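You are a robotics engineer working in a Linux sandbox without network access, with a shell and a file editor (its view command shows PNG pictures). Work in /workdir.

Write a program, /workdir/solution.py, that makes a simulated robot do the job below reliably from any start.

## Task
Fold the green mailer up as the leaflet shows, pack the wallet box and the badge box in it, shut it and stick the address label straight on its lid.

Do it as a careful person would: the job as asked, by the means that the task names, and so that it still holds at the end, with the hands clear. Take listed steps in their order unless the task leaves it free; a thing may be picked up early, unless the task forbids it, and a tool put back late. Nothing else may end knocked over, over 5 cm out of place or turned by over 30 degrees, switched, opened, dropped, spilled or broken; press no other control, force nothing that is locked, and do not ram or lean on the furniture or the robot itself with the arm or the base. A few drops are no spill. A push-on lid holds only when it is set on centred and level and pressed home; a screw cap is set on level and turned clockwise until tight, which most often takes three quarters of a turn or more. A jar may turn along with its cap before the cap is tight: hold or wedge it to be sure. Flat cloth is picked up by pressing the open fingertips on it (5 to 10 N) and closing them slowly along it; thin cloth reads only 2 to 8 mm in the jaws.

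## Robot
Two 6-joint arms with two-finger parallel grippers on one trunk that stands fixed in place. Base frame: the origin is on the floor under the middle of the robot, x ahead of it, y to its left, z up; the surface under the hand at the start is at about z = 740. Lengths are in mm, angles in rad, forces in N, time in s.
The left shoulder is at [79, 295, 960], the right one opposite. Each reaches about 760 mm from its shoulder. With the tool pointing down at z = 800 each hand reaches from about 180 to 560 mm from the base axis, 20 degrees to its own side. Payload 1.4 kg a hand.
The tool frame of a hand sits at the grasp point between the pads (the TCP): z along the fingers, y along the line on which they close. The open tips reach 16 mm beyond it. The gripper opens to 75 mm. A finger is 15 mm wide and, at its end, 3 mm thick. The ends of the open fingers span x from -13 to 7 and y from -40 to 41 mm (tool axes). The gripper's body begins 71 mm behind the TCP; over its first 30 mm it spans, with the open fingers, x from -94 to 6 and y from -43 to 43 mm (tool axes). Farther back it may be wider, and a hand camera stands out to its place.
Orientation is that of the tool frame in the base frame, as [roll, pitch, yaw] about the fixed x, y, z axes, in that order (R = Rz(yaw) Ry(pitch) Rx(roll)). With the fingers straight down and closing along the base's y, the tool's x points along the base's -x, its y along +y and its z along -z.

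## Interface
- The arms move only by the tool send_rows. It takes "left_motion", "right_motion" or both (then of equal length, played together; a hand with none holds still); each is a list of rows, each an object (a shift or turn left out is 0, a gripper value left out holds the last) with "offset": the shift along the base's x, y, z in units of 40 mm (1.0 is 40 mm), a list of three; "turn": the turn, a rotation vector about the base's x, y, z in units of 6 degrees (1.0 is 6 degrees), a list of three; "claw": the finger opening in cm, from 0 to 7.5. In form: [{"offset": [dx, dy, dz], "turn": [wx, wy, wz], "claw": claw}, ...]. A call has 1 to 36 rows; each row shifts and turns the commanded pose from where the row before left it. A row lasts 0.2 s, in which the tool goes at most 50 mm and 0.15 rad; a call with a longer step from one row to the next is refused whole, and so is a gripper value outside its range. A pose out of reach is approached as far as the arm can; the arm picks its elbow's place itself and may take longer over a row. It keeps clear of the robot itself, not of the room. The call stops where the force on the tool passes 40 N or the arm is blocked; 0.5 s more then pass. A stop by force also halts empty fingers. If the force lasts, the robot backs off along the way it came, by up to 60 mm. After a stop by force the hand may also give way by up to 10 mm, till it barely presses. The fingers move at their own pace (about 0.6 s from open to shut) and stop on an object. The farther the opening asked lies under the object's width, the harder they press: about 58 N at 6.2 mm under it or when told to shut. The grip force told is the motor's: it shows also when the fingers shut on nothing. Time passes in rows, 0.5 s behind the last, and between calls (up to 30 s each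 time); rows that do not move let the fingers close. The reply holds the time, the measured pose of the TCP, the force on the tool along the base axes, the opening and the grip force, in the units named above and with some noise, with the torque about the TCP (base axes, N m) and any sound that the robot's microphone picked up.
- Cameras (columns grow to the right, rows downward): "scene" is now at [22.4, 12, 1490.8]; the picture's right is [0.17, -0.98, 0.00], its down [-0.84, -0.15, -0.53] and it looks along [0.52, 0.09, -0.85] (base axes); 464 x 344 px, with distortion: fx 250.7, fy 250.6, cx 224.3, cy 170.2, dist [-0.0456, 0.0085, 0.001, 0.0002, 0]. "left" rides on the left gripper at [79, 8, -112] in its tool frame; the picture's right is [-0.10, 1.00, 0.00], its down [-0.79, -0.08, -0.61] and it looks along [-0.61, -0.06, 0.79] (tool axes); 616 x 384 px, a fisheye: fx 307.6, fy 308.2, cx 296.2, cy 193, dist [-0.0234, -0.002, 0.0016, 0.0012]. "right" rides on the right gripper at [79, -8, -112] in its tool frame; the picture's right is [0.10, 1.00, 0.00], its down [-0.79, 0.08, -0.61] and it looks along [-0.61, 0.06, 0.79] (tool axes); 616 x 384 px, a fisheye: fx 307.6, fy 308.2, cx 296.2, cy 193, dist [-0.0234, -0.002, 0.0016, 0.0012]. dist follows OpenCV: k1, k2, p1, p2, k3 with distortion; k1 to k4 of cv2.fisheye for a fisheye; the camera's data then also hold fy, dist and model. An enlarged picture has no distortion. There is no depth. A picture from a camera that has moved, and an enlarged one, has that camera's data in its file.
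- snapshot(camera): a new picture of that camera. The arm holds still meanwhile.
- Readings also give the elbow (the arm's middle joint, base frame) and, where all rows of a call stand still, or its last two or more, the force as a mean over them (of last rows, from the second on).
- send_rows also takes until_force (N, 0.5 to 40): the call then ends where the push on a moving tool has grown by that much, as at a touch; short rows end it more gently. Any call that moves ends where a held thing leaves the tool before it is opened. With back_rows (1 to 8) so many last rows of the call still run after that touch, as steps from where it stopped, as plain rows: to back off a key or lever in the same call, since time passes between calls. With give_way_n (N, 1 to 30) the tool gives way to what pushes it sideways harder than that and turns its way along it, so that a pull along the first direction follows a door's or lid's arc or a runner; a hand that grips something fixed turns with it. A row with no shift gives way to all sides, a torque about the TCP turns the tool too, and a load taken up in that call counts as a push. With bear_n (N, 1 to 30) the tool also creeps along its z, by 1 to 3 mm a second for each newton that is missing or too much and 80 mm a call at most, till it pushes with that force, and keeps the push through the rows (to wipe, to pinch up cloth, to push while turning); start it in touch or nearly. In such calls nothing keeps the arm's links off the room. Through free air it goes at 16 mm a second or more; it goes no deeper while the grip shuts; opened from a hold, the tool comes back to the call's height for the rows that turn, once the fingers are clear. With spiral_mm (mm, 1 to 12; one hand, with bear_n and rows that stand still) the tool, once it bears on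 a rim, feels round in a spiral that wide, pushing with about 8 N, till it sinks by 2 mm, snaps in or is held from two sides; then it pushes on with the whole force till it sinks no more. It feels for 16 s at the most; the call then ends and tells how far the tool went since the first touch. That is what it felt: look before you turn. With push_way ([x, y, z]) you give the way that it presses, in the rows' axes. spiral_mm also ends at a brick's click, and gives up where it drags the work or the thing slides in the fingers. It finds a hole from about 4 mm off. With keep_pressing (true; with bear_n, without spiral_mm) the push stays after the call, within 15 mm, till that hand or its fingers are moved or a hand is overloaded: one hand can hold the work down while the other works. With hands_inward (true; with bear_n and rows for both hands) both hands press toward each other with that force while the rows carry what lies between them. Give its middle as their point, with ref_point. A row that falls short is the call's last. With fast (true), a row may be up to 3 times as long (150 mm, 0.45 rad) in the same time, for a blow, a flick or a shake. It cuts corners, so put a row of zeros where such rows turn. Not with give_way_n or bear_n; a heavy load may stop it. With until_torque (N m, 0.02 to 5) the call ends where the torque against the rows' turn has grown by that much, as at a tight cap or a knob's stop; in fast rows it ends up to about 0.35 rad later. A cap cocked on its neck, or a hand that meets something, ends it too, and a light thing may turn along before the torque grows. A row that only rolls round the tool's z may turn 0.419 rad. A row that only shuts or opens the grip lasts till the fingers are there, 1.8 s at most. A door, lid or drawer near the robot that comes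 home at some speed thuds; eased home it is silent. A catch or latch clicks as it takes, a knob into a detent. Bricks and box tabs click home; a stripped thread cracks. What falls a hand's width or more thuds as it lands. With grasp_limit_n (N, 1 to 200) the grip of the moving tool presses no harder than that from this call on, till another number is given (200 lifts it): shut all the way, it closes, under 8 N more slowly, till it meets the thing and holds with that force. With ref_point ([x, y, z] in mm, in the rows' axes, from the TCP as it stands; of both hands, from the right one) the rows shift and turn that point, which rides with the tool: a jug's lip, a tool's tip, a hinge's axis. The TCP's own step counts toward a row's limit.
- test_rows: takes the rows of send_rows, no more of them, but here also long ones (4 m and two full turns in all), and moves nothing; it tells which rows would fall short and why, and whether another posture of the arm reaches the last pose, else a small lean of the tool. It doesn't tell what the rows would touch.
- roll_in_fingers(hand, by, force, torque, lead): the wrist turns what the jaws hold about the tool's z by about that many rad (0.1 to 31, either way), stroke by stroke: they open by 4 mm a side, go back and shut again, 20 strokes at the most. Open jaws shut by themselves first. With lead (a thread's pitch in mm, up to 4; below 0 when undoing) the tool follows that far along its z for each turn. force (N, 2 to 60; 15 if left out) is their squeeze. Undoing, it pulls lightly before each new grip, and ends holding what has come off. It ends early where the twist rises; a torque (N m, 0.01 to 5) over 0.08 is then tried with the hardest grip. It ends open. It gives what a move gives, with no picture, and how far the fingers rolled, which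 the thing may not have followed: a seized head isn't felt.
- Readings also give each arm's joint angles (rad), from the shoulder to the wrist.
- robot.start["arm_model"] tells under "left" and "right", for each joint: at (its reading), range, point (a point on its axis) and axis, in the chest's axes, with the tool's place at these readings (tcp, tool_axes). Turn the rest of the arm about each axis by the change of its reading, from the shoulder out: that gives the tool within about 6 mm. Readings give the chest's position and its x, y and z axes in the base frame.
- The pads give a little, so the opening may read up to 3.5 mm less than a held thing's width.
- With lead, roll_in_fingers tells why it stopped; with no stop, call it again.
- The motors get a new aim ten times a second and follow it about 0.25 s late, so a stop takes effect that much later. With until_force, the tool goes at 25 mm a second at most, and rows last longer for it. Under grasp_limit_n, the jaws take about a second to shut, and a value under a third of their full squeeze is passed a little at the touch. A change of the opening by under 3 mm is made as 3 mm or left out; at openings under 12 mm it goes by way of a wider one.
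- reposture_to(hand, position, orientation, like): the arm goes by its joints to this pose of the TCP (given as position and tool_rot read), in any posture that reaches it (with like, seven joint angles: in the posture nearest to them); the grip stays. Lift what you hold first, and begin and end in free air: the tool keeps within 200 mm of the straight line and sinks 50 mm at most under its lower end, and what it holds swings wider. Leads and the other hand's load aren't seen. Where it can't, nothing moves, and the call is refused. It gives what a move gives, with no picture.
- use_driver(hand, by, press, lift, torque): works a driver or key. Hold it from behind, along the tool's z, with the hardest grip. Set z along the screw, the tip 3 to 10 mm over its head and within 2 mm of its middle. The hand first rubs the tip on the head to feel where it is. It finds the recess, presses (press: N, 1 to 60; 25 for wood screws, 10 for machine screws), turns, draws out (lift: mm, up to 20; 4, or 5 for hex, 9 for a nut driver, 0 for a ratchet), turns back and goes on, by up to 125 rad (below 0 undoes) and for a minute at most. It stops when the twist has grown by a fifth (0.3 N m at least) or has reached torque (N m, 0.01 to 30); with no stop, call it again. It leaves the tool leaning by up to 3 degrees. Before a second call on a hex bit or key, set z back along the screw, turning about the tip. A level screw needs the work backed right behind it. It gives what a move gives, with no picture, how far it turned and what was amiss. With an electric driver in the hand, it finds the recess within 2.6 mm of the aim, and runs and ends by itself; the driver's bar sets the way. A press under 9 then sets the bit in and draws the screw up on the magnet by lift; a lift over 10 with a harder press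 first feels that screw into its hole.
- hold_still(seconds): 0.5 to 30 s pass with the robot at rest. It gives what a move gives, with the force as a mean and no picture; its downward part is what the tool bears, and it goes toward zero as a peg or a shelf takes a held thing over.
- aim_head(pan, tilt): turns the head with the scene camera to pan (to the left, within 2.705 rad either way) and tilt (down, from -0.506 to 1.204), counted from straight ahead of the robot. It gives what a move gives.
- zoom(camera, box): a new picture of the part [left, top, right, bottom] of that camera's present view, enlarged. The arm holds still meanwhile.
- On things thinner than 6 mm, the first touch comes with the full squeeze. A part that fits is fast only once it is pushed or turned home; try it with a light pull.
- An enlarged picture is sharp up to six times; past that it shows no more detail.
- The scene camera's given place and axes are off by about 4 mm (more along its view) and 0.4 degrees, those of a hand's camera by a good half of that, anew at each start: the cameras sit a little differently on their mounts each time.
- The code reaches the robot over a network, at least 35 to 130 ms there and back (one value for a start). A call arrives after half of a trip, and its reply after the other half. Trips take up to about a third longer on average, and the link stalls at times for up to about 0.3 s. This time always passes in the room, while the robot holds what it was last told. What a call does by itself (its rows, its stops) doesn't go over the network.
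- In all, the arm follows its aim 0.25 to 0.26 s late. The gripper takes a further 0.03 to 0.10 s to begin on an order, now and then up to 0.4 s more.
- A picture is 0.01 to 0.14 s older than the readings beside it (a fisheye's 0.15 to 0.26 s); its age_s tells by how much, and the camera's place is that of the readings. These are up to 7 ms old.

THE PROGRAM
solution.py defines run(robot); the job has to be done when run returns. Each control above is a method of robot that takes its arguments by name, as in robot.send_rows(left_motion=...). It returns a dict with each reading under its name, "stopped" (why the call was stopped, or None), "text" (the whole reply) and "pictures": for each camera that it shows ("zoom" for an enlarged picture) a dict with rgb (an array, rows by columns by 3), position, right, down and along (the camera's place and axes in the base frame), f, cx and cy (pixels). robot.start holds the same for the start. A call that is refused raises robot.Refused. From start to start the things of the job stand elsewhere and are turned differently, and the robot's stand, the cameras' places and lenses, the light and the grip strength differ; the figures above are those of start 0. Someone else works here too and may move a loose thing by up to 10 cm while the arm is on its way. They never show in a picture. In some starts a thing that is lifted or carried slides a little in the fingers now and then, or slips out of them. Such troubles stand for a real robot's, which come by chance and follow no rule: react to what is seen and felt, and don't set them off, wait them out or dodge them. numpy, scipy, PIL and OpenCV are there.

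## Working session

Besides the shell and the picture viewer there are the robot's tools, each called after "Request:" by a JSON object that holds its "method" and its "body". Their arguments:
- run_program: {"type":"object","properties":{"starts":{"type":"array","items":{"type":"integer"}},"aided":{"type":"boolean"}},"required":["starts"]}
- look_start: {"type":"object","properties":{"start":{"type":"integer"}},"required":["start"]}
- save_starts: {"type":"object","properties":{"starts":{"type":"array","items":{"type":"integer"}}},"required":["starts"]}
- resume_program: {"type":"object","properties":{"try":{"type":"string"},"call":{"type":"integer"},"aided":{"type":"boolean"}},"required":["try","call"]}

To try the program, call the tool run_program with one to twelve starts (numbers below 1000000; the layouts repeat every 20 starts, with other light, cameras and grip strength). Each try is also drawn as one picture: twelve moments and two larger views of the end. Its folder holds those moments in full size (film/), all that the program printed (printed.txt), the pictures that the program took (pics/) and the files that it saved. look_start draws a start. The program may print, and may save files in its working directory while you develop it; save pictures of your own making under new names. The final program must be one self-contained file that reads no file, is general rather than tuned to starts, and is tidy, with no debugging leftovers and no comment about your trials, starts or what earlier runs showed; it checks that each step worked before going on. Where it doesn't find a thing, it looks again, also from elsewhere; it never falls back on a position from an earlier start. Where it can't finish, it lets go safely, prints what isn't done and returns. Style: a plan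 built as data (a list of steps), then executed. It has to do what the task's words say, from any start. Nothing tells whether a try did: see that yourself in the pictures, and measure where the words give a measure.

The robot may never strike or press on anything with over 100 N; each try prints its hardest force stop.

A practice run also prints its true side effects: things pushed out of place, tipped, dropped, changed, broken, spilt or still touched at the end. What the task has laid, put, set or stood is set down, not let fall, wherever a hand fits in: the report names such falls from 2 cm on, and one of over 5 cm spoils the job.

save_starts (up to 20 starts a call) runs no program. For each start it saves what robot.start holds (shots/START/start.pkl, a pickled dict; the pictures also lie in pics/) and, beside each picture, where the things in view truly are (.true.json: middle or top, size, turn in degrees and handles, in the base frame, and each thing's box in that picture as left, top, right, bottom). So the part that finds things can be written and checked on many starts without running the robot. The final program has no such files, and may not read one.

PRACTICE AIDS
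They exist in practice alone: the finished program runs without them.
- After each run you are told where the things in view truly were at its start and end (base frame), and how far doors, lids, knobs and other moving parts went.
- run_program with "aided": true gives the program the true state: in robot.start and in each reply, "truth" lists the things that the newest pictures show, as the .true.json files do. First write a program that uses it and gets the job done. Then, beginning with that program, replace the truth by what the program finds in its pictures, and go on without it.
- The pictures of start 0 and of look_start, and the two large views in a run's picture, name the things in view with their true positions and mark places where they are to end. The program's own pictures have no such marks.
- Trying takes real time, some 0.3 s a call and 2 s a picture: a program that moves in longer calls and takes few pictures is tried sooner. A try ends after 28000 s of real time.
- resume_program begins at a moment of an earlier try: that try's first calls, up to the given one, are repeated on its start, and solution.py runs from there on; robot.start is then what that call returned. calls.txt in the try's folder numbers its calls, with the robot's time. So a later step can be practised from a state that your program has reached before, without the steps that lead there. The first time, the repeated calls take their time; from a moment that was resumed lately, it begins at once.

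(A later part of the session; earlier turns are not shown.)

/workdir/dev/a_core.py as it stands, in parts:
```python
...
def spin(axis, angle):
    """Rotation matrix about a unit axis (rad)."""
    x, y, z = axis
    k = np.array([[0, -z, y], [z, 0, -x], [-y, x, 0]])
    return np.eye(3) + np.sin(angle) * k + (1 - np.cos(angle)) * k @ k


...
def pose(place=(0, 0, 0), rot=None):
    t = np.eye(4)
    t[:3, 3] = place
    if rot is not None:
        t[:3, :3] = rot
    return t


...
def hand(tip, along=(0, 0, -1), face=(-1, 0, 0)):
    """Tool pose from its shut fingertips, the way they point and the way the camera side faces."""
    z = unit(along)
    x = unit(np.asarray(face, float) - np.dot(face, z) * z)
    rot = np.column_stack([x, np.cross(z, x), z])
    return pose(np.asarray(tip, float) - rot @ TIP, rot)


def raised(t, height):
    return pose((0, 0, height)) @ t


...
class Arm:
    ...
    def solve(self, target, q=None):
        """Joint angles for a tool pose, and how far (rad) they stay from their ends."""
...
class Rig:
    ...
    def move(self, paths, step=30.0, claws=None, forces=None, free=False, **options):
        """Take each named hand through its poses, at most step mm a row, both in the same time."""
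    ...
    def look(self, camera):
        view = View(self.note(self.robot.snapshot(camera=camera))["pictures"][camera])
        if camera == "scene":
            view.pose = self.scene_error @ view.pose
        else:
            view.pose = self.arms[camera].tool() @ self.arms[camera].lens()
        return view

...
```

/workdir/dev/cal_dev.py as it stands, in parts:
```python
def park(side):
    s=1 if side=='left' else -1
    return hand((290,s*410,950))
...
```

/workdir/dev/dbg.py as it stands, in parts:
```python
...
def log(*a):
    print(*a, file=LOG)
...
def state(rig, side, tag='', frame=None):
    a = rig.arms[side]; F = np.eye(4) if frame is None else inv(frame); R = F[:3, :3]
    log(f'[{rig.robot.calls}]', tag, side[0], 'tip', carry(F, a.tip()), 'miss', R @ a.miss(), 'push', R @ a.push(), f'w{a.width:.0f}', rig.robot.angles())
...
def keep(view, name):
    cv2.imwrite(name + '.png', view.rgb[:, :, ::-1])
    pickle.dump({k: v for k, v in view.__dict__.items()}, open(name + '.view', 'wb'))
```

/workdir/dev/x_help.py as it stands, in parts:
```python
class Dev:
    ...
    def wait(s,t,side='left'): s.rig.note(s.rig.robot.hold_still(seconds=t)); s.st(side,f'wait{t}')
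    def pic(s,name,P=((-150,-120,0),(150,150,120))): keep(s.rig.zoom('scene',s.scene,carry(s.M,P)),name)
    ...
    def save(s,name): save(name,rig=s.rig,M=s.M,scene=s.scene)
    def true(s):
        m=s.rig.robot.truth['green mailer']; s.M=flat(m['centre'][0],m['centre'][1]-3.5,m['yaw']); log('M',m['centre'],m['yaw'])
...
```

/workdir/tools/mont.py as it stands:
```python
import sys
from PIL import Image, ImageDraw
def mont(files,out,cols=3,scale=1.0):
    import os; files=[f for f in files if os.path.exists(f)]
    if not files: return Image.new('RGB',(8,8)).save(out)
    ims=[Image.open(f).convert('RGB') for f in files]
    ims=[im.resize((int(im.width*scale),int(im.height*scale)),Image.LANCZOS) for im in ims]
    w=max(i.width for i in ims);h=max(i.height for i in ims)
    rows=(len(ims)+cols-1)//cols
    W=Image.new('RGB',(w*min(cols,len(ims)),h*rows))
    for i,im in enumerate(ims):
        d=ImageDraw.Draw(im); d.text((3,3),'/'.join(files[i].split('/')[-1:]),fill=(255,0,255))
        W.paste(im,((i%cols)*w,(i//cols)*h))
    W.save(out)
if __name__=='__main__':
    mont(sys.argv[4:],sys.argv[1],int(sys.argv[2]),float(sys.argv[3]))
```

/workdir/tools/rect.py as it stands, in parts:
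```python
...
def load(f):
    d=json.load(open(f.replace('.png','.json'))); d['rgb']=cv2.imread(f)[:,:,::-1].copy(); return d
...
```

```bash
cd /workdir && cat dev/b_blank.py dev/dbg.py dev/cal_dev.py dev/x_help.py
```

```text
# ---------------------------------------------------------------- the flat blank

# The mailer's frame lies on the table under the middle of its base: x to the right, y toward the lid.
HALF_OUTLINE = [(10.5, -110.3), (80.3, -110.3), (80.3, -108.5), (102.5, -107), (127.3, -92.7), (127.3, -58),
                (124, -54.5), (124, -52.7), (143, -52.7), (143, -48.7), (206, -45.7), (206, 45.7), (143, 48.7),
                (143, 52.7), (124, 52.7), (124, 54.5), (127.3, 58), (127.3, 92.7), (102.5, 106.7), (80.3, 108.3),
                (80.3, 110.3), (72.5, 113), (85, 116), (97, 124), (110, 138), (121.7, 155), (121.7, 185.3),
                (72.5, 202.7), (72.5, 210), (67.5, 210), (67.5, 242), (66, 249.7), (61.6, 256.1), (55.2, 260.5),
                (47.5, 262)]
OUTLINE = np.array(HALF_OUTLINE + [(-x, y) for x, y in HALF_OUTLINE[::-1]] + [(-7.4, -102.9), (0, -99.8), (7.4, -102.9)])
CARD = 3.0


def rim(outline, step=4.0, z=CARD):
    """Points along an anticlockwise outline, and the outward direction at each."""
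    points, outward = [], []
    for a, b in zip(outline, np.roll(outline, -1, 0)):
        length = np.linalg.norm(b - a)
        if length > 6:
            for t in np.linspace(2, length - 2, int(length / step)) / length:
                points.append([*(a + t * (b - a)), z])
                outward.append([(b - a)[1] / length, (a - b)[0] / length, 0])
    return np.array(points), np.array(outward)


def card_and_table(view):
    """Soft masks of green card and of bare table."""
    image = view.colours()
    green = np.nan_to_num(greenness(image), nan=0.03)
    masks = green > 0.05, (green < 0.015) & (np.nan_to_num(image.sum(-1)) > 150)
    return [cv2.GaussianBlur(m.astype(np.float32), (0, 0), 1.5) for m in masks]


def spot_blank(view):
    """The rough pose of the flat blank, by sliding and turning its shape over the green on the table."""
    cell = 4.0
    xs, ys = np.arange(-100, 1000, cell), np.arange(-750, 750, cell)
    green = greenness(view.from_above(pose((0, 0, TABLE)), xs, ys))
    votes = np.where(green > 0.05, 1.0, np.where(green < 0.0, -0.7, 0.0)).astype(np.float32)
    best = (0.0, None)
    for yaw in range(-180, 180, 3):
        shape = np.zeros((151, 151), np.uint8)
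        corners = OUTLINE @ flat(0, 0, yaw)[:2, :2].T / cell + 75
        cv2.fillPoly(shape, [np.round(corners).astype(np.int32)], 1)
        stamp = shape - 0.7 * (cv2.dilate(shape, np.ones((7, 7))) - shape)
        _, score, _, (col, row) = cv2.minMaxLoc(cv2.matchTemplate(votes, stamp.astype(np.float32), cv2.TM_CCORR))
        if score / shape.sum() > best[0]:
            best = (score / shape.sum(), flat(xs[col + 75], ys[row + 75], yaw))
    return best[1] if best[0] > 0.55 else None


def across(view, camera, points, outward):
    """Where rim points fall in a picture, and the outward direction across the rim there."""
    at = view.project(points, camera)
    along = view.project(points + np.cross((0, 0, 1), outward), camera) - at
    normal = np.column_stack([along[:, 1], -along[:, 0]]) / (np.linalg.norm(along, axis=1)[:, None] + 1e-9)
    return at, normal * np.sign(((view.project(points + outward, camera) - at) * normal).sum(1))[:, None]


def sight_blank(view, blank, slop):
    """The camera's pose in the flat blank's frame and its covariance, from the blank's outline.

    slop is how far (degrees) the camera may point from where the view has it."""
    points, outward = rim(OUTLINE)
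    card, table = card_and_table(view)
    image = view.colours()
    shade = np.ascontiguousarray(image[..., 1] - image[..., 0])
    guess = inv(blank) @ view.pose

    def agreement(camera):
        inner = sample(card, view.project((points - 5 * outward)[None, ::3], camera))
        return np.nansum(inner * sample(table, view.project((points + 5 * outward)[None, ::3], camera)))

    turns = np.radians(np.arange(-slop, slop + 0.1, 1.0))
    camera = max((guess @ pose(rot=from_vector((a, b, c))) for a in turns for b in turns for c in turns[::2]),
                 key=agreement)
    trust = np.diag([0.003] * 3 + [100] * 3)
    for reach in (14, 10, 7, 5, 3, 3, 3):
        at, normal = across(view, camera, points, outward)
        offsets = np.arange(-reach - 3, reach + 3.01, 0.25)
        lines = at[:, None] + offsets[None, :, None] * normal[:, None]
        profile = sample(shade, lines)
        fall = np.nan_to_num(profile[:, 8:-16] - profile[:, 16:-8])
        fall *= (sample(card, lines)[:, :-24] > 0.6) & (sample(table, lines)[:, 24:] > 0.6)
        peak = fall.argmax(1)
        found = (fall.max(1) > 6) & (peak > 0) & (peak < fall.shape[1] - 1)
        seen = offsets[12:-12][peak]
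        probes = np.diag([0.1] * 3 + [0.0005] * 3)
        jac = np.column_stack([((view.project(points, nudged(camera, d)) - at) * normal).sum(1) / d.max()
                               for d in probes])
        step = np.zeros(6)
        for _ in range(8):
            weights = found / (1 + ((seen - jac @ step) / (reach / 5)) ** 2)
            information = jac.T @ (jac * weights[:, None]) + trust
            step = np.linalg.solve(information, jac.T @ (weights * seen) - trust @ gap(guess, camera))
        camera = nudged(camera, step)
    agreeing = found & (np.abs(seen - jac @ step) < 1.2)
    if agreeing.sum() < 70 or agreeing.sum() < 0.7 * found.sum():
        return None
    return camera, np.linalg.inv(information) * 1.5


def level(t):
    """The pose on the table that is nearest to t."""
    return flat(t[0, 3], t[1, 3], yaw_of(t))


class Calibration:
    """Finds the arms' joint errors, the cameras' mounts and the blank's pose from sightings of the blank."""

    WOBBLE = np.radians([0.1, 0.1, 0.05, 0.18, 0.13, 0.18])

    def __init__(self, rig, blank):
        self.rig, self.blank, self.sightings = rig, blank, []
        self.first_seen = np.r_[blank[:2, 3], yaw_of(blank), TABLE]

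    def add(self, side, view):
        arm = self.rig.arms[side]
        first = sum(s[0] is arm for s in self.sightings) < 2
        sighting = sight_blank(view, self.blank, 8 if first else 3)
        if sighting is not None:
            self.sightings.append((arm, arm.q.copy(), arm.slack.copy(), *sighting))
            self.solve()
        return sighting is not None

    def solve(self):
        arms = list(self.rig.arms.values())
        size = len(Arm.USUAL)
        usual = np.r_[Arm.USUAL, Arm.USUAL, self.first_seen]
        spread = np.r_[Arm.SPREAD, Arm.SPREAD, 4, 4, 0.3, 0.2]
        x = usual.copy()

        def camera(x, arm, q, slack):
            errors = x[size * arms.index(arm):][:size]
            return inv(flat(*x[-4:])) @ arm.true_tool(q, slack, errors) @ arm.lens(errors)

        for _ in range(3):
            information, pull = np.diag(spread ** -2.0), (usual - x) / spread**2
            for arm, q, slack, seen, covariance in self.sightings:
                now, jac = camera(x, arm, q, slack), np.zeros((6, len(x)))
                own = size * arms.index(arm)
                for i in [*range(own, own + size), -4, -3, -2, -1]:
                    probe = np.eye(len(x))[i] * spread[i] * 0.01
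                    jac[:, i] = gap(now, camera(x + probe, arm, q, slack)) / probe[i]
                wobble = jac[:, own:own + 6] * self.WOBBLE
                weight = np.linalg.inv(covariance + wobble @ wobble.T + np.diag([0.2] * 3 + [1e-6] * 3))
                information += jac.T @ weight @ jac
                pull += jac.T @ weight @ gap(now, seen)
            x += np.linalg.solve(information, pull)
        self.blank = flat(*x[-4:])
        for i, arm in enumerate(arms):
            arm.errors = x[size * i:][:size]
            arm.restart()


# ---------------------------------------------------------------- development only
import sys, pickle, time, traceback
np.set_printoptions(precision=1, suppress=True, linewidth=200)
LOG = open('log.txt', 'w', buffering=1)
def log(*a):
    print(*a, file=LOG)
class Spy:
    def __init__(s, robot, calls=0):
        s._r = robot; s.start = robot.start; s.Refused = robot.Refused; s.calls = calls; s.truth = {}; s.last = {}
        s.eat(robot.start)
    def eat(s, r):
        for t in r.get('truth') or []: s.truth[t['name'].replace('green mailer ', '')] = dict(t, call=s.calls)
        s.last = r
    def __getattr__(s, name):
        f = getattr(s._r, name)
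        def g(**kw):
            r = f(**kw); s.calls += 1; s.eat(r)
            extra = [l for l in r['text'].split('\n') if any(w in l for w in ('sound', 'heard', 'click', 'reach', 'stopped', 'thud', 'left the'))]
            if extra: log('   !', s.calls, extra)
            return r
        return g
    def angles(s):
        short = lambda n: ''.join(w[0] for w in n.split()).upper() if n != 'left outer wall' or True else n
        out = ' '.join(f"{short(n)}={t['now']:.1f}" for n, t in sorted(s.truth.items()) if 'now' in t and t['call'] == s.calls and abs(t['now']) > 0.3)
        m = s.truth.get('green mailer')
        return out + (f" M={m['centre']} {m['yaw']} t{m['tilt']}" if m else '')
def state(rig, side, tag='', frame=None):
    a = rig.arms[side]; F = np.eye(4) if frame is None else inv(frame); R = F[:3, :3]
    log(f'[{rig.robot.calls}]', tag, side[0], 'tip', carry(F, a.tip()), 'miss', R @ a.miss(), 'push', R @ a.push(), f'w{a.width:.0f}', rig.robot.angles())
import types
_m = types.ModuleType('sol'); sys.modules['sol'] = _m
def _register():
    for k, v in list(globals().items()):
        if isinstance(v, type) and v.__module__ in (__name__, 'sol', 'builtins') and k not in ('Spy',) and not k.startswith('_'):
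            try: v.__module__ = 'sol'; setattr(_m, k, v)
            except TypeError: pass
def save(name, **things):
    _register()
    rig = things['rig']; robot = rig.robot; rig.robot = None
    pickle.dump(dict(things, calls=robot.calls), open(name + '.pkl', 'wb')); rig.robot = robot
    log('saved', name, 'at call', robot.calls)
def restore(robot, path):
    _register()
    d = pickle.load(open('/workdir/runs/' + path + '.pkl', 'rb'))
    d['rig'].robot = Spy(robot, d['calls'])
    return d
def keep(view, name):
    cv2.imwrite(name + '.png', view.rgb[:, :, ::-1])
    pickle.dump({k: v for k, v in view.__dict__.items()}, open(name + '.view', 'wb'))
def park(side):
    s=1 if side=='left' else -1
    return hand((290,s*410,950))
def tour(arm, blank):
    """Poses from which the hand's camera sees the blank."""
    out=[]
    middle=carry(blank,(0,40,0))
    base=np.degrees(np.arctan2(*(middle-arm.points[0])[1::-1]))
    for turn,steep,dist in ((0,62,270),(-70,55,230),(-35,85,240),(35,45,230),(80,70,230),(30,88,210),(0,45,200)):
        for shift in (0,40,80,120):
            a=np.radians(base+turn*arm.sign); e=np.radians(steep)
            look=np.array([np.cos(a)*np.cos(e),np.sin(a)*np.cos(e),-np.sin(e)])
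            target=middle+unit((arm.points[0]-middle)*[1,1,0])*shift
            ee=e+np.radians(24)
            along=np.array([np.cos(a)*np.cos(ee),np.sin(a)*np.cos(ee),-np.sin(ee)])
            t=hand((0,0,0),along,(-np.cos(a)*np.sin(ee),-np.sin(a)*np.sin(ee),-np.cos(ee)))
            t[:3,3]+=target-look*dist-(t@arm.mount)[:3,3]
            t[2,3]+=max(0,TABLE+60-carry(t,TIP)[2])
            q,room=arm.solve(t)
            if room>0.15 and t[0,3]>220: out.append(t); break
    return out
def calibrate(robot):
    rig=Rig(Spy(robot)); t0=time.process_time()
    rig.move({s:park(s) for s in SIDES},claws={s:0 for s in SIDES},free=True)
    rig.note(rig.robot.aim_head(pan=0.1,tilt=1.0))
    scene=rig.look('scene'); blank=spot_blank(scene); log(blank[:3,3],yaw_of(blank),rig.robot.angles(),time.process_time()-t0)
    close=rig.zoom('scene',scene,carry(blank,rim(OUTLINE)[0]))
    cam,_=sight_blank(close,blank,2); blank=level(close.pose@inv(cam)); log(blank[:3,3],yaw_of(blank),(close.pose@inv(cam))[:3,2:])
    cal=Calibration(rig,blank)
    for side in SIDES:
        arm=rig.arms[side]
        for t in tour(arm,cal.blank):
            rig.move({side:t},step=40,free=True); state(rig,side,'tour')
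            v=rig.look(side); before=v.pose; ok=cal.add(side,v)
            log(ok, 'innov',gap(before,cal.blank@cal.sightings[-1][3])*[1,1,1,57,57,57],'blank',cal.blank[:3,3],round(yaw_of(cal.blank),1),np.degrees(arm.errors[:6]),arm.errors[10:13],round(time.process_time()-t0,1))
        rig.move({side:[raised(arm.aim,40),park(side)]},step=40,free=True); state(rig,side,'park')
        log('lag',np.degrees(arm.lag))
    blank=cal.blank
    rig.scene_error=blank@cam@inv(close.pose)
    log('scene',gap(close.pose,blank@cam)*[1,1,1,57,57,57])
    save('cal',rig=rig,blank=blank)
    return rig,blank

class Dev:
    def __init__(s,robot,path):
        d=restore(robot,path); s.d=d; s.rig=d['rig']; s.M=d['M'] if 'M' in d else d['blank']; s.scene=d.get('scene') or s.rig.look('scene')
    def P(s,side,tip,out=0,back=0,twist=0):
        k=-s.rig.arms[side].sign
        rot=spin((0,1,0),np.radians(k*out))@spin((1,0,0),np.radians(back))@spin((0,0,1),np.radians(k*twist))@hand((0,0,0),(0,0,-1),(0,-1,0))[:3,:3]
        return s.M@pose(np.array(tip,float)*[k,1,1]-rot@TIP,rot)
    def go(s,side,tag,*poses,step=30,f=None,claw=None,**kw):
        k=-s.rig.arms[side].sign
        P=[p if isinstance(p,np.ndarray) else s.P(side,p[:3],*p[3:]) for p in poses]
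        s.rig.move({side:P},step=step,claws={side:claw} if claw is not None else None,forces={side:s.M[:3,:3]@(np.array(f,float)*[k,1,1])} if f is not None else None,free=f is None and step>=20,**kw)
        s.st(side,tag)
    def st(s,side,tag): state(s.rig,side,tag,s.M)
    def hold(s,side,x,y,*o,z=3,force=20,above=60):
        s.go(side,'above',(x,y,z+above,*o),(x,y,z+6,*o),claw=0)
        s.go(side,'touch',(x,y,z,*o),step=4,f=(0,0,-3))
        s.go(side,'hold',(x,y,z,*o),step=4,f=(0,0,-force))
    def up(s,side,h=40):
        a=s.rig.arms[side]; s.go(side,'ease',a.tool(),f=(0,0,0)); s.go(side,'up',raised(a.aim,h),step=20)
    def wait(s,t,side='left'): s.rig.note(s.rig.robot.hold_still(seconds=t)); s.st(side,f'wait{t}')
    def pic(s,name,P=((-150,-120,0),(150,150,120))): keep(s.rig.zoom('scene',s.scene,carry(s.M,P)),name)
    def cam(s,side,name): keep(s.rig.look(side),name); s.st(side,'cam')
    def save(s,name): save(name,rig=s.rig,M=s.M,scene=s.scene)
    def true(s):
        m=s.rig.robot.truth['green mailer']; s.M=flat(m['centre'][0],m['centre'][1]-3.5,m['yaw']); log('M',m['centre'],m['yaw'])
cs=lambda a:(np.cos(np.radians(a)),np.sin(np.radians(a)))
```

```bash
cd /workdir && cat dev/e7.py; echo ------; cat dev/e8.py; echo -----; cat dev/e9.py; echo ------; cat dev/e11.py; echo -----; cat dev/e12.py; ls start0 start0/pics
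```

```text
def run(robot):
    d=restore(robot,'009_start14/cal'); rig=d['rig']; M=d['blank']; R=M[:3,:3]
    L,Rt=rig.arms['left'],rig.arms['right']
    def H(tip,along=(0,0,-1),face=(0,-1,0)): return M@hand(tip,along,face)
    def pic(name,P=((-100,-120,0),(210,60,60))):
        keep(rig.zoom('scene',scene,carry(M,P)),name)
    hold=H((-55,0,3),(0.5,0,-1),(-1,0,0))
    rig.move({'left':[raised(hold,60),raised(hold,8)]},free=True)
    rig.move({'left':hold},step=4,forces={'left':np.array([0,0,-14.])}); state(rig,'left','hold',M)
    scene=rig.look('scene')
    F=lambda *v:{'right':R@np.array(v,float)}
    W=50
    def T(p,k,yaw,roll,beta):
        # finger k (+1: the one at larger mailer y) has its leading corner at p
        rot=spin((0,0,1),np.radians(yaw))@spin((0,1,0),np.radians(beta))@spin((1,0,0),np.radians(roll))@hand((0,0,0),(0,0,-1),(-1,0,0))[:3,:3]
        return M@pose(np.array(p,float)-rot@np.array([7,k*(W/2+1.5),16]),rot)
    def st(tag):
        state(rig,'right',tag,M); log('      A',carry(inv(M)@Rt.tool(),(7,W/2+1.5,16)),'B',carry(inv(M)@Rt.tool(),(7,-W/2-1.5,16)))
    log(Rt.solve(T((214,25,60),1,10,0,0)))
    rig.move({'right':[T((216,25,70),1,10,-2,-3),T((214,25,10),1,10,-2,-3)]},claws={'right':W},free=True); st('pre')
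    rig.move({'right':T((212,25,0),1,10,-2,-3)},step=4,forces=F(0,0,-2)); st('down')
    rig.move({'right':T((206,25,0),1,10,-2,-3)},step=3,forces=F(-5,0,-2)); st('push')
    save('edge',rig=rig,M=M,scene=scene)
    v=rig.look('right')
    def z(n): keep(rig.zoom('right',rig.look('right'),carry(Rt.tool(),[(7,-35,25),(7,35,0)])),n)
    z('z0')
    for h in (3,6,9):
        rig.move({'right':T((206,25,h),1,10,h*0.9,-3)},step=4,forces=F(-5,0,0)); st('lift')
    z('z1')
    for i in range(3):
        rig.note(rig.robot.hold_still(seconds=2)); st('wait')
    for y in (7,4,1,-2,-5):
        rig.move({'right':T((206,25,9),1,y,8,-3)},step=4,forces=F(-5,0,0)); st(f'yaw{y}')
    z('z2')
------
def run(robot):
    d=restore(robot,'013_start14/edge'); rig=d['rig']; M=d['M']; R=M[:3,:3]; scene=d['scene']
    L,Rt=rig.arms['left'],rig.arms['right']
    def pic(name,P=((-100,-120,0),(210,60,60))):
        keep(rig.zoom('scene',scene,carry(M,P)),name)
    F=lambda *v:{'right':R@np.array(v,float)}
    W=50
    def T(p,k,yaw,roll,beta):
        rot=spin((0,0,1),np.radians(yaw))@spin((0,1,0),np.radians(beta))@spin((1,0,0),np.radians(roll))@hand((0,0,0),(0,0,-1),(-1,0,0))[:3,:3]
        return M@pose(np.array(p,float)-rot@np.array([7,k*(W/2+1.5),16]),rot)
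    def st(tag):
        state(rig,'right',tag,M)
    rig.move({'right':[T((206,25,9),1,10,8,-3),T((206,25,9),1,0,8,-3),T((206,-27,1.5),-1,-8,8,0)]},step=4,forces=F(-5,0,0)); st('B')
    rig.move({'right':T((202,-27,6),-1,-8,2,30)},step=6,forces=F(-3,0,0)); st('tilt')
    rig.move({'right':[T((199,-27,20),-1,-8,0,35),T((192,-27,38),-1,-4,0,40)]},step=6,forces=F(-2,0,0)); st('up')
    rig.move({'right':T((170,-27,38),-1,0,0,40)},step=6); st('under'); pic('a0')
    for x,h in ((150,38),(125,38),(105,40),(85,45)):
        rig.move({'right':T((x,-27,h),-1,0,0,35)},step=8); st(f'in{x}'); pic(f'p{x}')
        rig.move({'right':T((x+45,-27,5),-1,0,0,30)},step=8); st('back')
    save('side',rig=rig,M=M,scene=scene)
    rig.move({'right':T((190,-27,4),-1,0,0,30)},step=8); st('back')
    pic('b')
    for s in (2,10,30):
        rig.note(rig.robot.hold_still(seconds=s)); st('later')
    state(rig,'left','',M)
-----
def run(robot):
    d=restore(robot,'015_start14/side'); rig=d['rig']; M=d['M']; R=M[:3,:3]; scene=d['scene']
    L,Rt=rig.arms['left'],rig.arms['right']
    def H(tip,along=(0,0,-1),face=(0,-1,0)): return M@hand(tip,along,face)
    def pic(name,P=((-100,-120,0),(210,60,60))):
        keep(rig.zoom('scene',scene,carry(M,P)),name)
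    def st(tag): state(rig,'right',tag,M)
    rig.move({'left':raised(L.aim,20)},step=10,free=True)
    hold=H((-68,0,3),(0.9,0,-1))
    rig.move({'left':[raised(hold,20),raised(hold,8)]},free=True)
    rig.move({'left':hold},step=4,forces={'left':np.array([0,0,-14.])}); state(rig,'left','hold',M)
    al=(-1,0,-1)
    rig.move({'right':[pose(R@[50,0,20])@Rt.aim,H((170,0,25),al),H((135,0,20),al)]},claws={'right':0},free=True); st('pre')
    def arc(a,r=50):
        t=np.radians(a); p=np.array([83+r*np.cos(t)+4*np.sin(t),0,1.5+r*np.sin(t)-4*np.cos(t)])
        e=np.radians(max(45,(a-50)*0.8))
        return H(p,(-np.cos(e),0,-np.sin(e)))
    for top,wait in ((90,0),(90,10),(90,30),(120,0),(120,10),(145,0),(170,0),(170,10)):
        t=np.radians(top)
        rig.move({'right':[arc(a) for a in np.linspace(35,top,8)]},step=12,forces={'right':R@np.array([-np.sin(t),0,np.cos(t)])*1.5}); st(f'top{top}')
        if wait: rig.note(rig.robot.hold_still(seconds=wait)); st(f'wait{wait}'); pic(f'p{top}')
        rig.move({'right':[arc(a) for a in np.linspace(top,30,8)]},step=12); st('   back')
    pic('b'); rig.note(rig.robot.hold_still(seconds=30)); st('later')
    save('side',rig=rig,M=M,scene=scene)
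------
def run(robot):
    d=restore(robot,'009_start14/cal'); rig=d['rig']; M=d['blank']; R=M[:3,:3]
    L,Rt=rig.arms['left'],rig.arms['right']
    def H(tip,along=(0,0,-1),face=(0,-1,0)): return M@hand(tip,along,face)
    def pic(name,P=((-100,-120,0),(210,60,60))):
        keep(rig.zoom('scene',scene,carry(M,P)),name)
    def st(tag,s='right'): state(rig,s,tag,M)
    scene=rig.look('scene')
    D=lambda f:{'left':np.array([0,0,-f])}
    hold=H((-20,20,3))
    rig.move({'left':[raised(hold,60),raised(hold,8)]},claws={'left':70},free=True)
    rig.move({'left':hold},step=4,forces=D(6.)); st('press','left')
    for x in (20,40,60): rig.move({'left':H((-20-x,20,3))},step=5,forces=D(6.)); st(f'drag{x}','left')
    rig.move({'left':H((-80,20,3),face=(0.27,-1,0))},step=5,forces=D(6.)); st(f'turn','left')
    rig.move({'left':H((-80,20,3))},step=5,forces=D(6.)); st(f'turn','left')
    rig.move({'left':H((-5,35,3))},step=5,forces=D(6.)); st(f'back','left')
    rig.move({'left':raised(L.tool(),30)},step=10,free=True); st('up','left')
    m=rig.robot.truth['green mailer']; M=flat(m['centre'][0],m['centre'][1]-3.5,m['yaw']); R=M[:3,:3]
    hold=H((-105,10,3),(0.4,0,-1))
    rig.move({'left':[raised(hold,40),raised(hold,8)]},claws={'left':0},free=True)
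    rig.move({'left':hold},step=4,forces=D(20.)); st('hold','left')
    th=np.radians(8); al=(0,np.sin(th),-np.cos(th)); fc=(1,0,0)
    F=lambda *v:{'right':R@np.array(v,float)}
    X=25
    rig.move({'right':[H((X,-119,80),al,fc),H((X,-119,10),al,fc)]},free=True); st('pre')
    save('front',rig=rig,M=M,scene=scene)
    for stroke,angles in enumerate(((5,10,15,20,25,30),(15,30,45,60,90,120,145))):
        rig.move({'right':H((X,-119,0),al,fc)},step=4,forces=F(0,0,-2)); st('down')
        rig.move({'right':H((X,-113,0),al,fc)},step=3,forces=F(0,5,-2)); st('push')
        for a in angles:
            t=np.radians(a); r=61.5 if not stroke else np.interp(a,(0,45,90),(61.5,56,45))
            f=5 if not stroke else np.interp(a,(0,45),(4,0))
            rig.move({'right':H((X,-51.5-r*np.cos(t),r*np.sin(t)),al,fc)},step=3+3*stroke,forces=F(0,f*np.cos(t),-f*np.sin(t)+0.5)); st(f'a{a}')
        rig.note(rig.robot.hold_still(seconds=3+5*stroke)); st('held'); pic(f's{stroke}')
        rig.move({'right':[H((X,-90,70),al,fc)][:stroke]+[H((X,-125,30),al,fc),H((X,-119,10),al,fc)]},step=8,free=True); st('off')
    pic('b')
    save('done',rig=rig,M=M,scene=scene)
-----
def run(robot):
    D=Dev(robot,'009_start14/cal'); go=D.go
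    D.hold('right',50,95,25,15)
    Y=170; B=20
    go('left','pre',(132,Y,70,8,B),(132,Y,10,8,B),claw=0)
    D.save('wing')
    go('left','down',(131,Y,1,8,B),step=4,f=(0,0,-2))
    go('left','push',(124,Y,1,8,B),step=3,f=(-5,0,-2))
    for a in (5,10,15,20,25,30,35,40):
        c,s=cs(a); r=52.7; f=4
        go('left',f'a{a}',(71.5+r*c,Y,1+r*s,8,B),step=3,f=(-f*c,0,-f*s+0.5))
    D.wait(3); D.cam('left','c0')
    go('left','off',(135,Y,35,8,B),(135,Y,10,50,B),step=8); D.cam('left','c1'); D.pic('b')
    D.save('done')
start0:
pics

start0/pics:
000_left.json
000_left.png
000_right.json
000_right.png
000_scene.json
000_scene.png
```

View /workdir/start0/pics/000_scene.png

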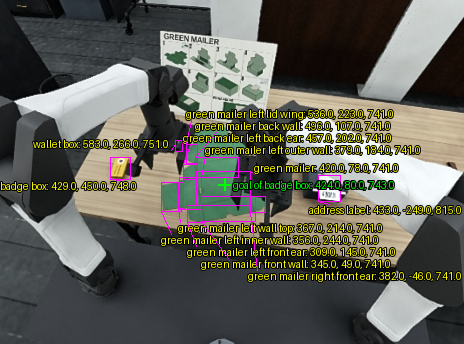

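```bash
cd /workdir && ls runs/002_start1 runs/002_start1/pics runs/003_start14 runs/004_start14 | head -100; python3 -c "
import json
t=json.load(open('shots/14/pics/000_scene.true.json'))
for x in (t if isinstance(t,list) else t.get('things',t)): print(x)
" | cut -c1-330
```

```text
runs/002_start1:
pics

runs/002_start1/pics:
000_left.json
000_left.png
000_right.json
000_right.png
000_scene.json
000_scene.png

runs/003_start14:
calls.txt
film
film.png
pics
printed.txt
solution.py

runs/004_start14:
calls.txt
film
film.png
pics
printed.txt
solution.py
{'name': 'green mailer', 'centre': [406.0, 57.0, 741.0], 'size': [166.0, 103.0, 3.0], 'yaw': -88.0, 'tilt': 0, 'foot_top_z': [740.0, 743.0], 'box': [193, 136, 234, 158]}
{'name': 'wallet box', 'centre': [450.0, 349.0, 749.0], 'size': [85.0, 52.0, 18.0], 'yaw': -94.0, 'tilt': 0, 'foot_top_z': [740.0, 758.0], 'box': [134, 129, 157, 143]}
{'name': 'green mailer inside', 'top': [410.0, 58.0, 743.0], 'size': [122.0, 76.0], 'yaw': -88.0}
{'name': 'badge box', 'centre': [563.0, 351.0, 748.0], 'size': [80.0, 45.0, 17.0], 'yaw': -160.0, 'tilt': 0, 'foot_top_z': [740.0, 757.0], 'box': [142, 105, 156, 124]}
{'name': 'address label', 'centre': [511.0, -311.0, 815.0], 'size': [60.0, 85.0, 0.0], 'yaw': -75.0, 'tilt': 0, 'foot_top_z': [814.0, 816.0], 'box': [294, 109, 316, 126]}
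{'name': 'green mailer right front ear', 'centre': [331.0, -48.0, 741.0], 'handles': [[335.0, -65.0, 741.0]], 'moves': 'turns', 'axis': [-1.0, -0.04, 0.0], 'pivot': [328.0, -26.0, 741.0], 'now': -0.0, 'shut_open': [90.0, 0.0], 'box': [233, 158, 245, 170]}
{'name': 'green mailer front wall', 'centre': [326.0, 54.0, 741.0], 'moves': 'turns', 'axis': [-0.04, 1.0, 0.0], 'pivot': [355.0, 55.0, 741.0], 'now': 0.0, 'shut_open': [90.0, 0.0], 'box': [193, 157, 234, 172]}
{'name': 'green mailer right outer wall', 'centre': [410.0, -56.0, 741.0], 'moves': 'turns', 'axis': [-1.0, -0.04, 0.0], 'pivot': [409.0, -26.0, 741.0], 'now': -0.0, 'shut_open': [90.0, 0.0], 'box': [233, 135, 248, 158]}
{'name': 'green mailer right wall top', 'centre': [412.0, -88.0, 741.0], 'moves': 'turns', 'axis': [-1.0, -0.04, 0.0], 'pivot': [412.0, -85.0, 741.0], 'now': -0.0, 'shut_open': [90.0, 0.0], 'box': [247, 141, 250, 156]}
{'name': 'green mailer right inner wall', 'centre': [413.0, -120.0, 741.0], 'handles': [[414.0, -142.0, 741.0]], 'moves': 'turns', 'axis': [-1.0, -0.04, 0.0], 'pivot': [412.0, -92.0, 741.0], 'now': -0.0, 'shut_open': [90.0, 0.0], 'box': [248, 141, 260, 156]}
{'name': 'green mailer right back ear', 'centre': [490.0, -42.0, 741.0], 'handles': [[486.0, -59.0, 741.0]], 'moves': 'turns', 'axis': [-1.0, -0.04, 0.0], 'pivot': [491.0, -19.0, 741.0], 'now': 0.0, 'shut_open': [90.0, 0.0]}
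{'name': 'green mailer left front ear', 'centre': [323.0, 157.0, 741.0], 'handles': [[326.0, 174.0, 741.0]], 'moves': 'turns', 'axis': [1.0, 0.04, 0.0], 'pivot': [322.0, 134.0, 741.0], 'now': -0.0, 'shut_open': [90.0, 0.0], 'box': [182, 159, 193, 171]}
{'name': 'green mailer back wall', 'centre': [487.0, 60.0, 741.0], 'moves': 'turns', 'axis': [0.04, -1.0, 0.0], 'pivot': [458.0, 59.0, 741.0], 'now': -0.0, 'shut_open': [90.0, 0.0], 'box': [194, 124, 228, 136]}
{'name': 'green mailer left outer wall', 'centre': [402.0, 170.0, 741.0], 'moves': 'turns', 'axis': [1.0, 0.04, 0.0], 'pivot': [403.0, 141.0, 741.0], 'now': -0.0, 'shut_open': [90.0, 0.0], 'box': [178, 136, 193, 159]}
{'name': 'green mailer left wall top', 'centre': [401.0, 203.0, 741.0], 'moves': 'turns', 'axis': [1.0, 0.04, 0.0], 'pivot': [401.0, 200.0, 741.0], 'now': -0.0, 'shut_open': [90.0, 0.0], 'box': [176, 137, 180, 158]}
{'name': 'green mailer right lid wing', 'centre': [570.0, -30.0, 741.0], 'handles': [[581.0, -50.0, 741.0]], 'moves': 'turns', 'axis': [-1.0, -0.04, 0.0], 'pivot': [568.0, -9.0, 741.0], 'now': 0.0, 'shut_open': [90.0, 0.0], 'box': [229, 106, 240, 112]}
```

```bash
cd /workdir && ls runs/003_start14/pics runs/004_start14/pics runs/005_start14/pics | head -60; ls /tmp/*.png | head -50; python3 -c "
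import json
for s in (0,3,5):
  t=json.load(open(f'shots/{s}/pics/000_scene.true.json'))
  for x in (t if isinstance(t,list) else t.get('things',t)):
    if 'lid' in x['name'] or 'goal' in x['name'] or 'flap' in x['name'] or 'goal' in x: print(s,x)
" | cut -c1-330
```

```text
runs/003_start14/pics:
000_left.json
000_left.png
000_right.json
000_right.png
000_scene.json
000_scene.png
003_scene.json
003_scene.png
004_zoom.json
004_zoom.png
005_zoom.json
005_zoom.png
006_zoom.json
006_zoom.png
007_zoom.json
007_zoom.png
008_zoom.json
008_zoom.png
009_zoom.json
009_zoom.png
010_zoom.json
010_zoom.png

runs/004_start14/pics:
000_left.json
000_left.png
000_right.json
000_right.png
000_scene.json
000_scene.png
003_scene.json
003_scene.png
004_zoom.json
004_zoom.png
005_zoom.json
005_zoom.png
006_zoom.json
006_zoom.png
007_zoom.json
007_zoom.png
008_zoom.json
008_zoom.png
009_zoom.json
009_zoom.png
010_zoom.json
010_zoom.png
011_zoom.json
011_zoom.png
012_zoom.json
012_zoom.png
014_left.json
014_left.png
016_left.json
016_left.png
024_scene.json
024_scene.png
025_zoom.json
025_zoom.png
028_scene.json
/tmp/all_scene.png
/tmp/m.png
/tmp/m2.png
/tmp/rect0.png
0 {'name': 'green mailer left lid wing', 'centre': [536.0, 223.0, 741.0], 'handles': [[538.0, 246.0, 741.0]], 'moves': 'turns', 'axis': [0.93, 0.36, 0.0], 'pivot': [542.0, 202.0, 741.0], 'now': -0.0, 'shut_open': [90.0, 0.0], 'box': [186, 144, 197, 163]}
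3 {'name': 'green mailer right lid wing', 'centre': [400.0, 7.0, 741.0], 'handles': [[401.0, -16.0, 741.0]], 'moves': 'turns', 'axis': [-0.92, 0.4, 0.0], 'pivot': [406.0, 27.0, 741.0], 'now': 0.0, 'shut_open': [90.0, 0.0], 'box': [198, 183, 214, 198]}
5 {'name': 'green mailer left lid wing', 'centre': [420.0, 227.0, 741.0], 'handles': [[417.0, 250.0, 741.0]], 'moves': 'turns', 'axis': [0.84, 0.54, 0.0], 'pivot': [430.0, 208.0, 741.0], 'now': 0.0, 'shut_open': [90.0, 0.0], 'box': [146, 160, 166, 177]}
5 {'name': 'green mailer lid', 'centre': [470.0, 149.0, 741.0], 'moves': 'turns', 'axis': [0.54, -0.84, 0.0], 'pivot': [428.0, 122.0, 741.0], 'now': -0.0, 'shut_open': [90.0, 0.0], 'box': [153, 141, 195, 176]}
```

```bash
cd /workdir && python3 tools/mont.py /tmp/m.png 3 0.8 runs/003_start14/pics/00[4-9]_zoom.png && python3 -c "
from PIL import Image; print(Image.open('/tmp/m.png').size)"
```

```text
(1113, 556)
```

View /tmp/m.png

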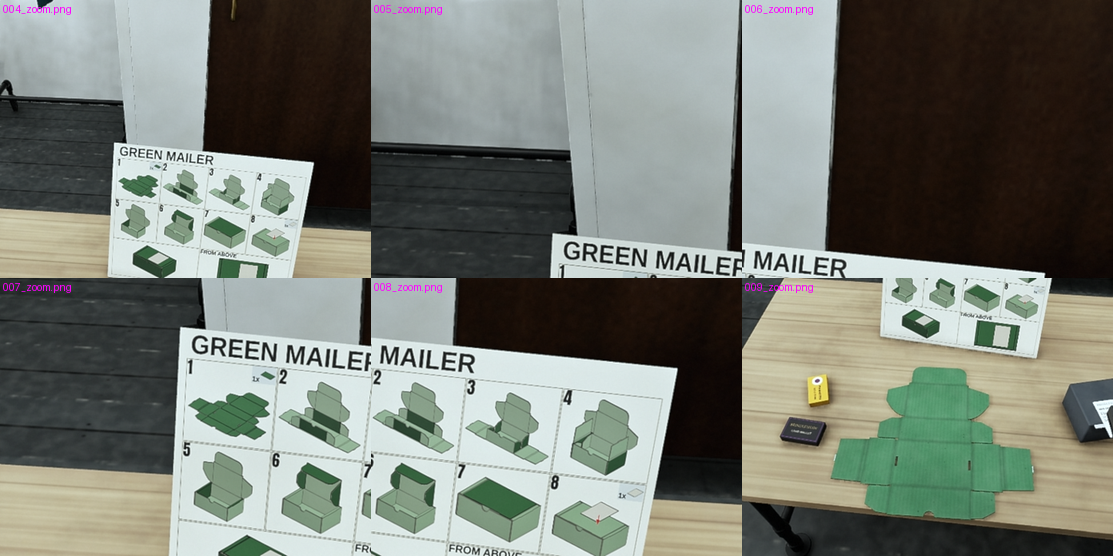

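```bash
cd /workdir && cat /tmp/lay.py; cat tools/env.py; cat tools/build.sh; tools/build.sh a_core.py b_blank.py dbg.py x_help.py e12.py; python3 /tmp/lay.py; ls -la /tmp/*.png
```

```text
exec(open('/workdir/tools/env.py').read())
tiles=[]
for s in range(20):
    st=pickle.load(open(f'/workdir/shots/{s}/start.pkl','rb'))
    v=View(st['pictures']['scene'])
    c=3.2
    xs,ys=np.arange(0,900,c),np.arange(-700,700,c)
    im=np.nan_to_num(v.from_above(pose((0,0,TABLE)),xs,ys)).astype(np.uint8).transpose(1,0,2)[::-1,::-1].copy()
    P=lambda p:(int((700-p[1])/c),int((900-p[0])/c))
    T={}
    for cam in ('scene','left','right'):
        d=json.load(open(f'/workdir/shots/{s}/pics/000_{cam}.true.json'))
        for t in (d if isinstance(d,list) else d['things']): T[t['name']]=t
    def poly(F,pts,col): cv2.polylines(im,[np.array([P(p) for p in carry(F,np.c_[pts,np.zeros(len(pts))])])],True,col,1)
    rect=lambda a,b,o=0:np.array([[-a,-b+o],[a,-b+o],[a,b+o],[-a,b+o]])
    out=[s]
    for n,pts,col in (('green mailer',OUTLINE,(0,255,0)),('wallet box',rect(42,26),(255,0,255)),('badge box',rect(40,22),(255,255,0)),('address label',rect(60,59,40),(255,0,0))):
        if n in T: t=T[n]; poly(flat(*t['centre'][:2],t['yaw']),pts,col); out.append((int(t['centre'][0]),int(t['centre'][1]),int(t['yaw'])))
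    print(*out)
    for x in (200,400,600): cv2.line(im,P((x,700)),P((x,-700)),(0,120,255),1)
    cv2.line(im,P((0,0)),P((900,0)),(0,120,255),1)
    cv2.putText(im,str(s),(5,20),0,0.7,(255,255,255),2); tiles.append(im[20:-25])
cv2.imwrite('/tmp/m.png',np.vstack([np.hstack(tiles[i:i+4]) for i in range(0,20,4)])[:,:,::-1])
import os,sys,pickle,json,time
_cwd=os.getcwd(); os.chdir('/tmp')
exec(open('/workdir/solution.py').read())
os.chdir(_cwd)
def loadview(f):
    v=View.__new__(View); v.__dict__.update(pickle.load(open(f,'rb'))); return v
def picview(f):
    d=json.load(open(f.replace('.png','.json'))); d['rgb']=cv2.imread(f)[:,:,::-1].copy(); return View(d)
#!/bin/bash
cd /workdir/dev; cat "$@" > ../solution.py; cd ..; python3 -m py_compile solution.py && date
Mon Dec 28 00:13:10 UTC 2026
0 (420, 78, -69) (583, 266, -171) (429, 450, -175) (433, -249, -88)
1 (314, 115, -77) (412, 325, 123) (558, 371, -84) (452, -255, -61)
2 (255, -146, -81) (357, 123, 59) (496, 209, -73) (243, -499, -51)
3 (290, 157, -114) (346, 336, -107) (511, 352, -122) (512, -269, -122)
4 (284, 62, -70) (232, 290, -177) (345, 283, -5) (368, -330, -119)
5 (334, 62, -57) (323, 293, 141) (627, 306, -71) (329, -351, -79)
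6 (367, -3, -54) (578, 182, -16) (296, 269, -9) (499, -291, -106)
7 (311, 195, -82) (584, 301, -42) (470, 484, 48) (529, -138, -94)
8 (450, 162, -56) (477, 414, 73) (601, 297, 120) (551, -137, -67)
9 (286, 32, -118) (440, 195, -117) (556, 253, -90) (446, -307, -52)
10 (395, 98, -80) (462, 361, -114) (577, 192, 124) (536, -343, -79)
11 (314, 54, -83) (418, 272, 104) (516, 305, -37) (551, -385, -122)
12 (448, 3, -117) (444, 290, -51) (615, 301, -106) (628, -310, -73)
13 (303, -37, -111) (372, 220, -3) (234, 401, -9) (316, -344, -80)
14 (406, 57, -88) (450, 349, -94) (563, 351, -160) (511, -311, -75)
15 (342, -30, -109) (243, 250, -151) (469, 300, 67) (389, -404, -69)
16 (437, 49, -114) (462, 264, -164) (647, 156, 110) (406, -373, -111)
17 (338, -30, -52) (487, 214, -63) (380, 363, 32) (489, -280, -124)
18 (297, 59, -92) (376, 331, 87) (503, 321, 59) (407, -346, -126)
19 (259, 60, -118) (283, 255, -180) (442, 365, 154) (399, -271, -119)
-rw-r--r-- 1 agent agent 4614536 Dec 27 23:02 /tmp/all_scene.png
-rw-r--r-- 1 agent agent 2665823 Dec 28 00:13 /tmp/m.png
-rw-r--r-- 1 agent agent 1466606 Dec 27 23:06 /tmp/m2.png
-rw-r--r-- 1 agent agent 1138389 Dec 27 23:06 /tmp/rect0.png
```

View /tmp/m.png

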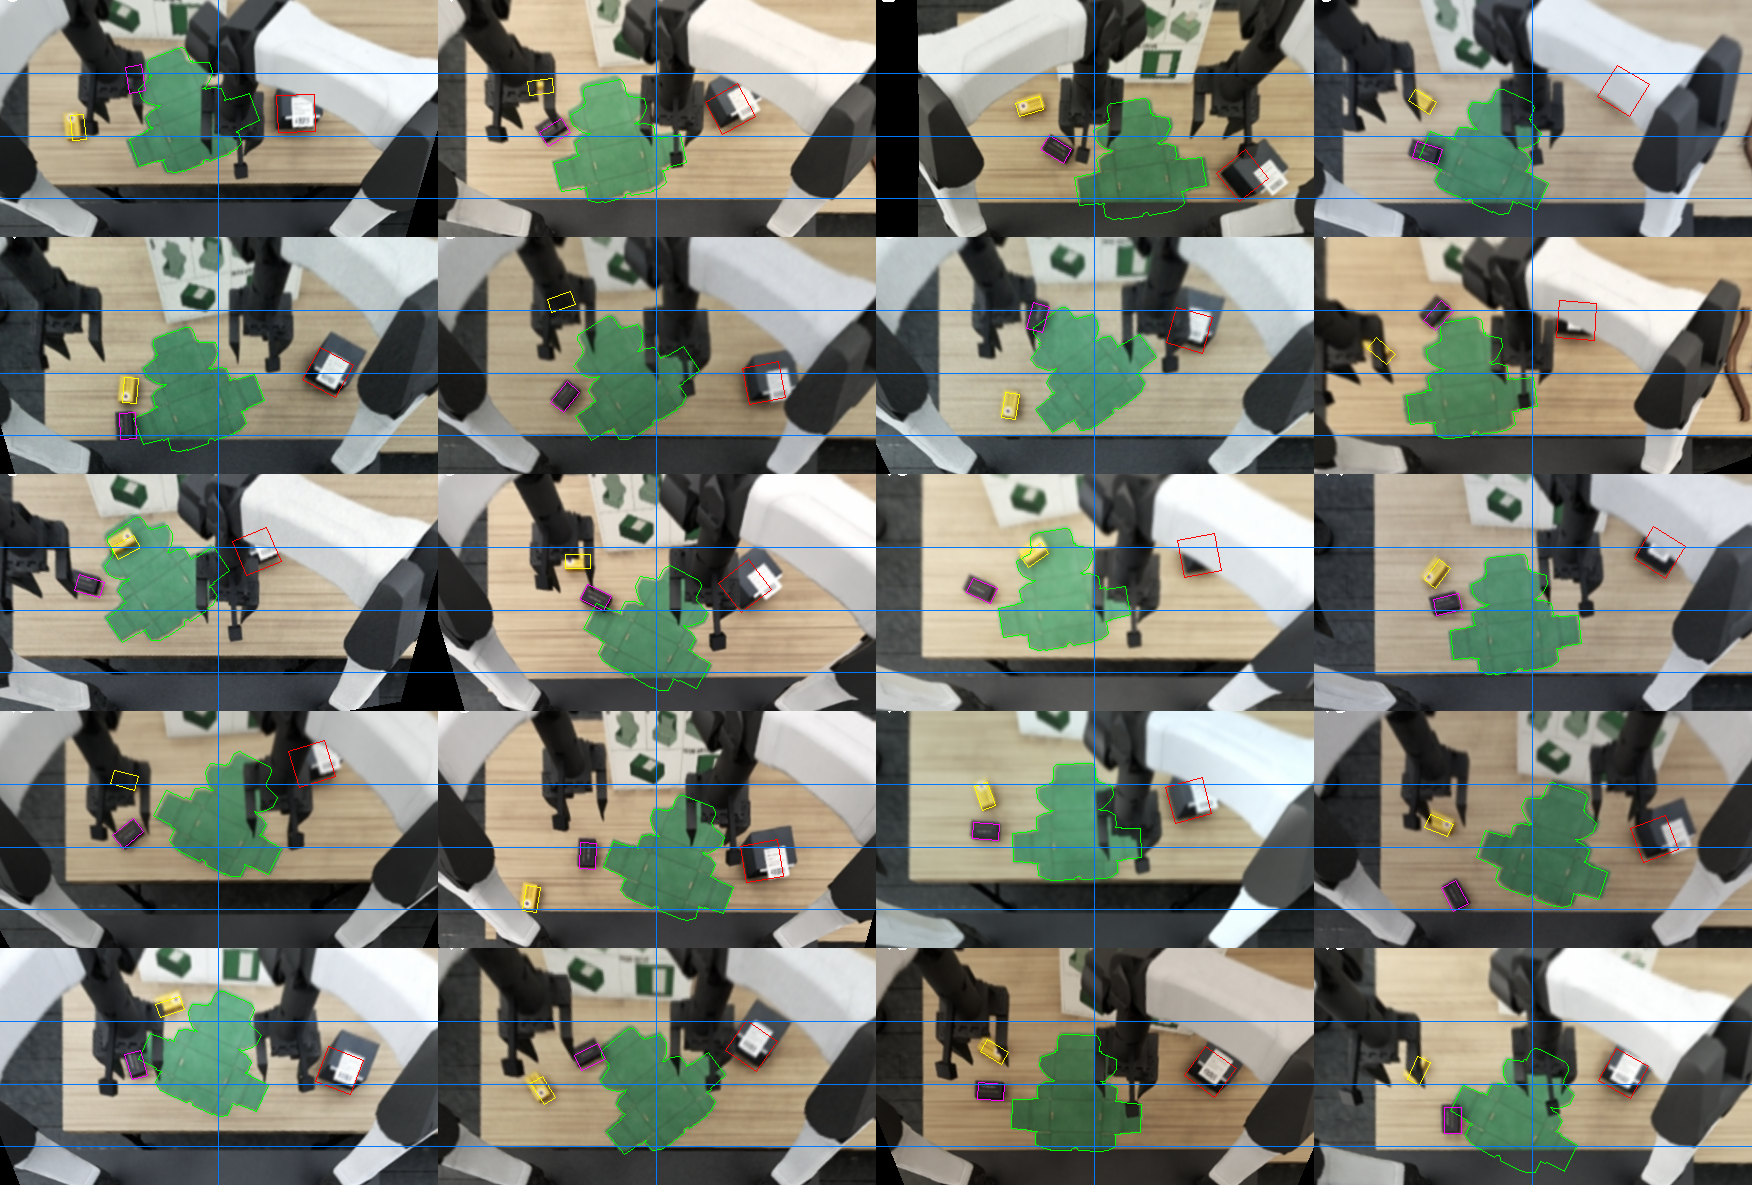

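```bash
cd /workdir && cat > dev/e13.py <<'EOF'
def crease(D,side,h,u,L,lean=0,top=45,squeeze=8,press=18,g=7,tag=''):
    rig=D.rig; arm=rig.arms[side]; M=D.M
    u=np.array([*u,0.]); h=np.array([*h,3.]); v=np.cross((0,0,1),u)
    def T(face,roll,w,dz=0,g=g):
        # pivot: inner finger's tip
        rot=spin(v,np.radians(-roll))@spin(u,np.radians(lean))@hand((0,0,0),(0,0,-1),face*v)[:3,:3]
        k=-np.sign(rot[:,1]@u)
        corner=min(([x,k*w/2,16] for x in (-4,7)),key=lambda c:(rot@c)[2])
        p=h-g*u+[0,0,dz]; c=np.array(corner); mid=np.array([1.5,c[1],16])
        p=p+v*((rot@(c-mid))@v)
        return M@pose(p-rot@c,rot)
    room={f:min(arm.solve(T(f,r,70))[1] for r in (-3,top/2,top)) for f in (1,-1)}
    face=max(room,key=room.get); log(tag,'room',room)
    if room[face]<0.03: return
    def st(t): state(rig,side,t,M); log('        grip',rig.robot.last[side+'_finger_force'],'w',arm.width)
    F=lambda f:{side:np.array([0,0,-f])}
    rig.move({side:[T(face,-3,75,70),T(face,-3,75,8)]},claws={side:75},free=True); st('pre')
    rig.move({side:T(face,-3,75)},step=4,forces=F(press*0.7)); st('press')
    rig.move({side:[T(face,-3,75)]*6},claws={side:0},forces=F(press*0.7),grasp_limit_n=squeeze); st('closed')
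    w=arm.width
    for r in (5,15,30,top):
        rig.move({side:T(face,r,w,g=w-L)},step=7,forces=F(press)); st(f'roll{r}')
    D.wait(6,side)
    keep(rig.look(side),tag)
    rig.move({side:[T(face,top,w,g=w-L)]*3},claws={side:75},forces=F(3)); st('open')
    rig.move({side:T(face,top,w,50)},step=15,free=True); st('up')
    rig.move({side:raised(T(face,0,w,50),40)},free=True); st('up')
def run(robot):
    D=Dev(robot,'009_start14/cal')
    crease(D,'left',(-35,-51.5),(0,-1),58.8,tag='front')
    D.true()
    crease(D,'left',(-149.1,25),(-1,0),56.9,tag='lside')
    D.true()
    crease(D,'left',(-71.5,170),(-1,0),50.2,lean=-25,g=12,tag='wing')
    D.true()
    D.rig.move({'left':park('left')},free=True)
    crease(D,'right',(149.1,-25),(1,0),56.9,tag='rside')
    D.rig.move({'right':park('right')},free=True)
    D.pic('end',((-200,-120,0),(200,260,60)))
    D.save('done')
EOF
tools/build.sh a_core.py b_blank.py dbg.py cal_dev.py x_help.py e13.py
```

```text
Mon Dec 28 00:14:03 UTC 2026
```

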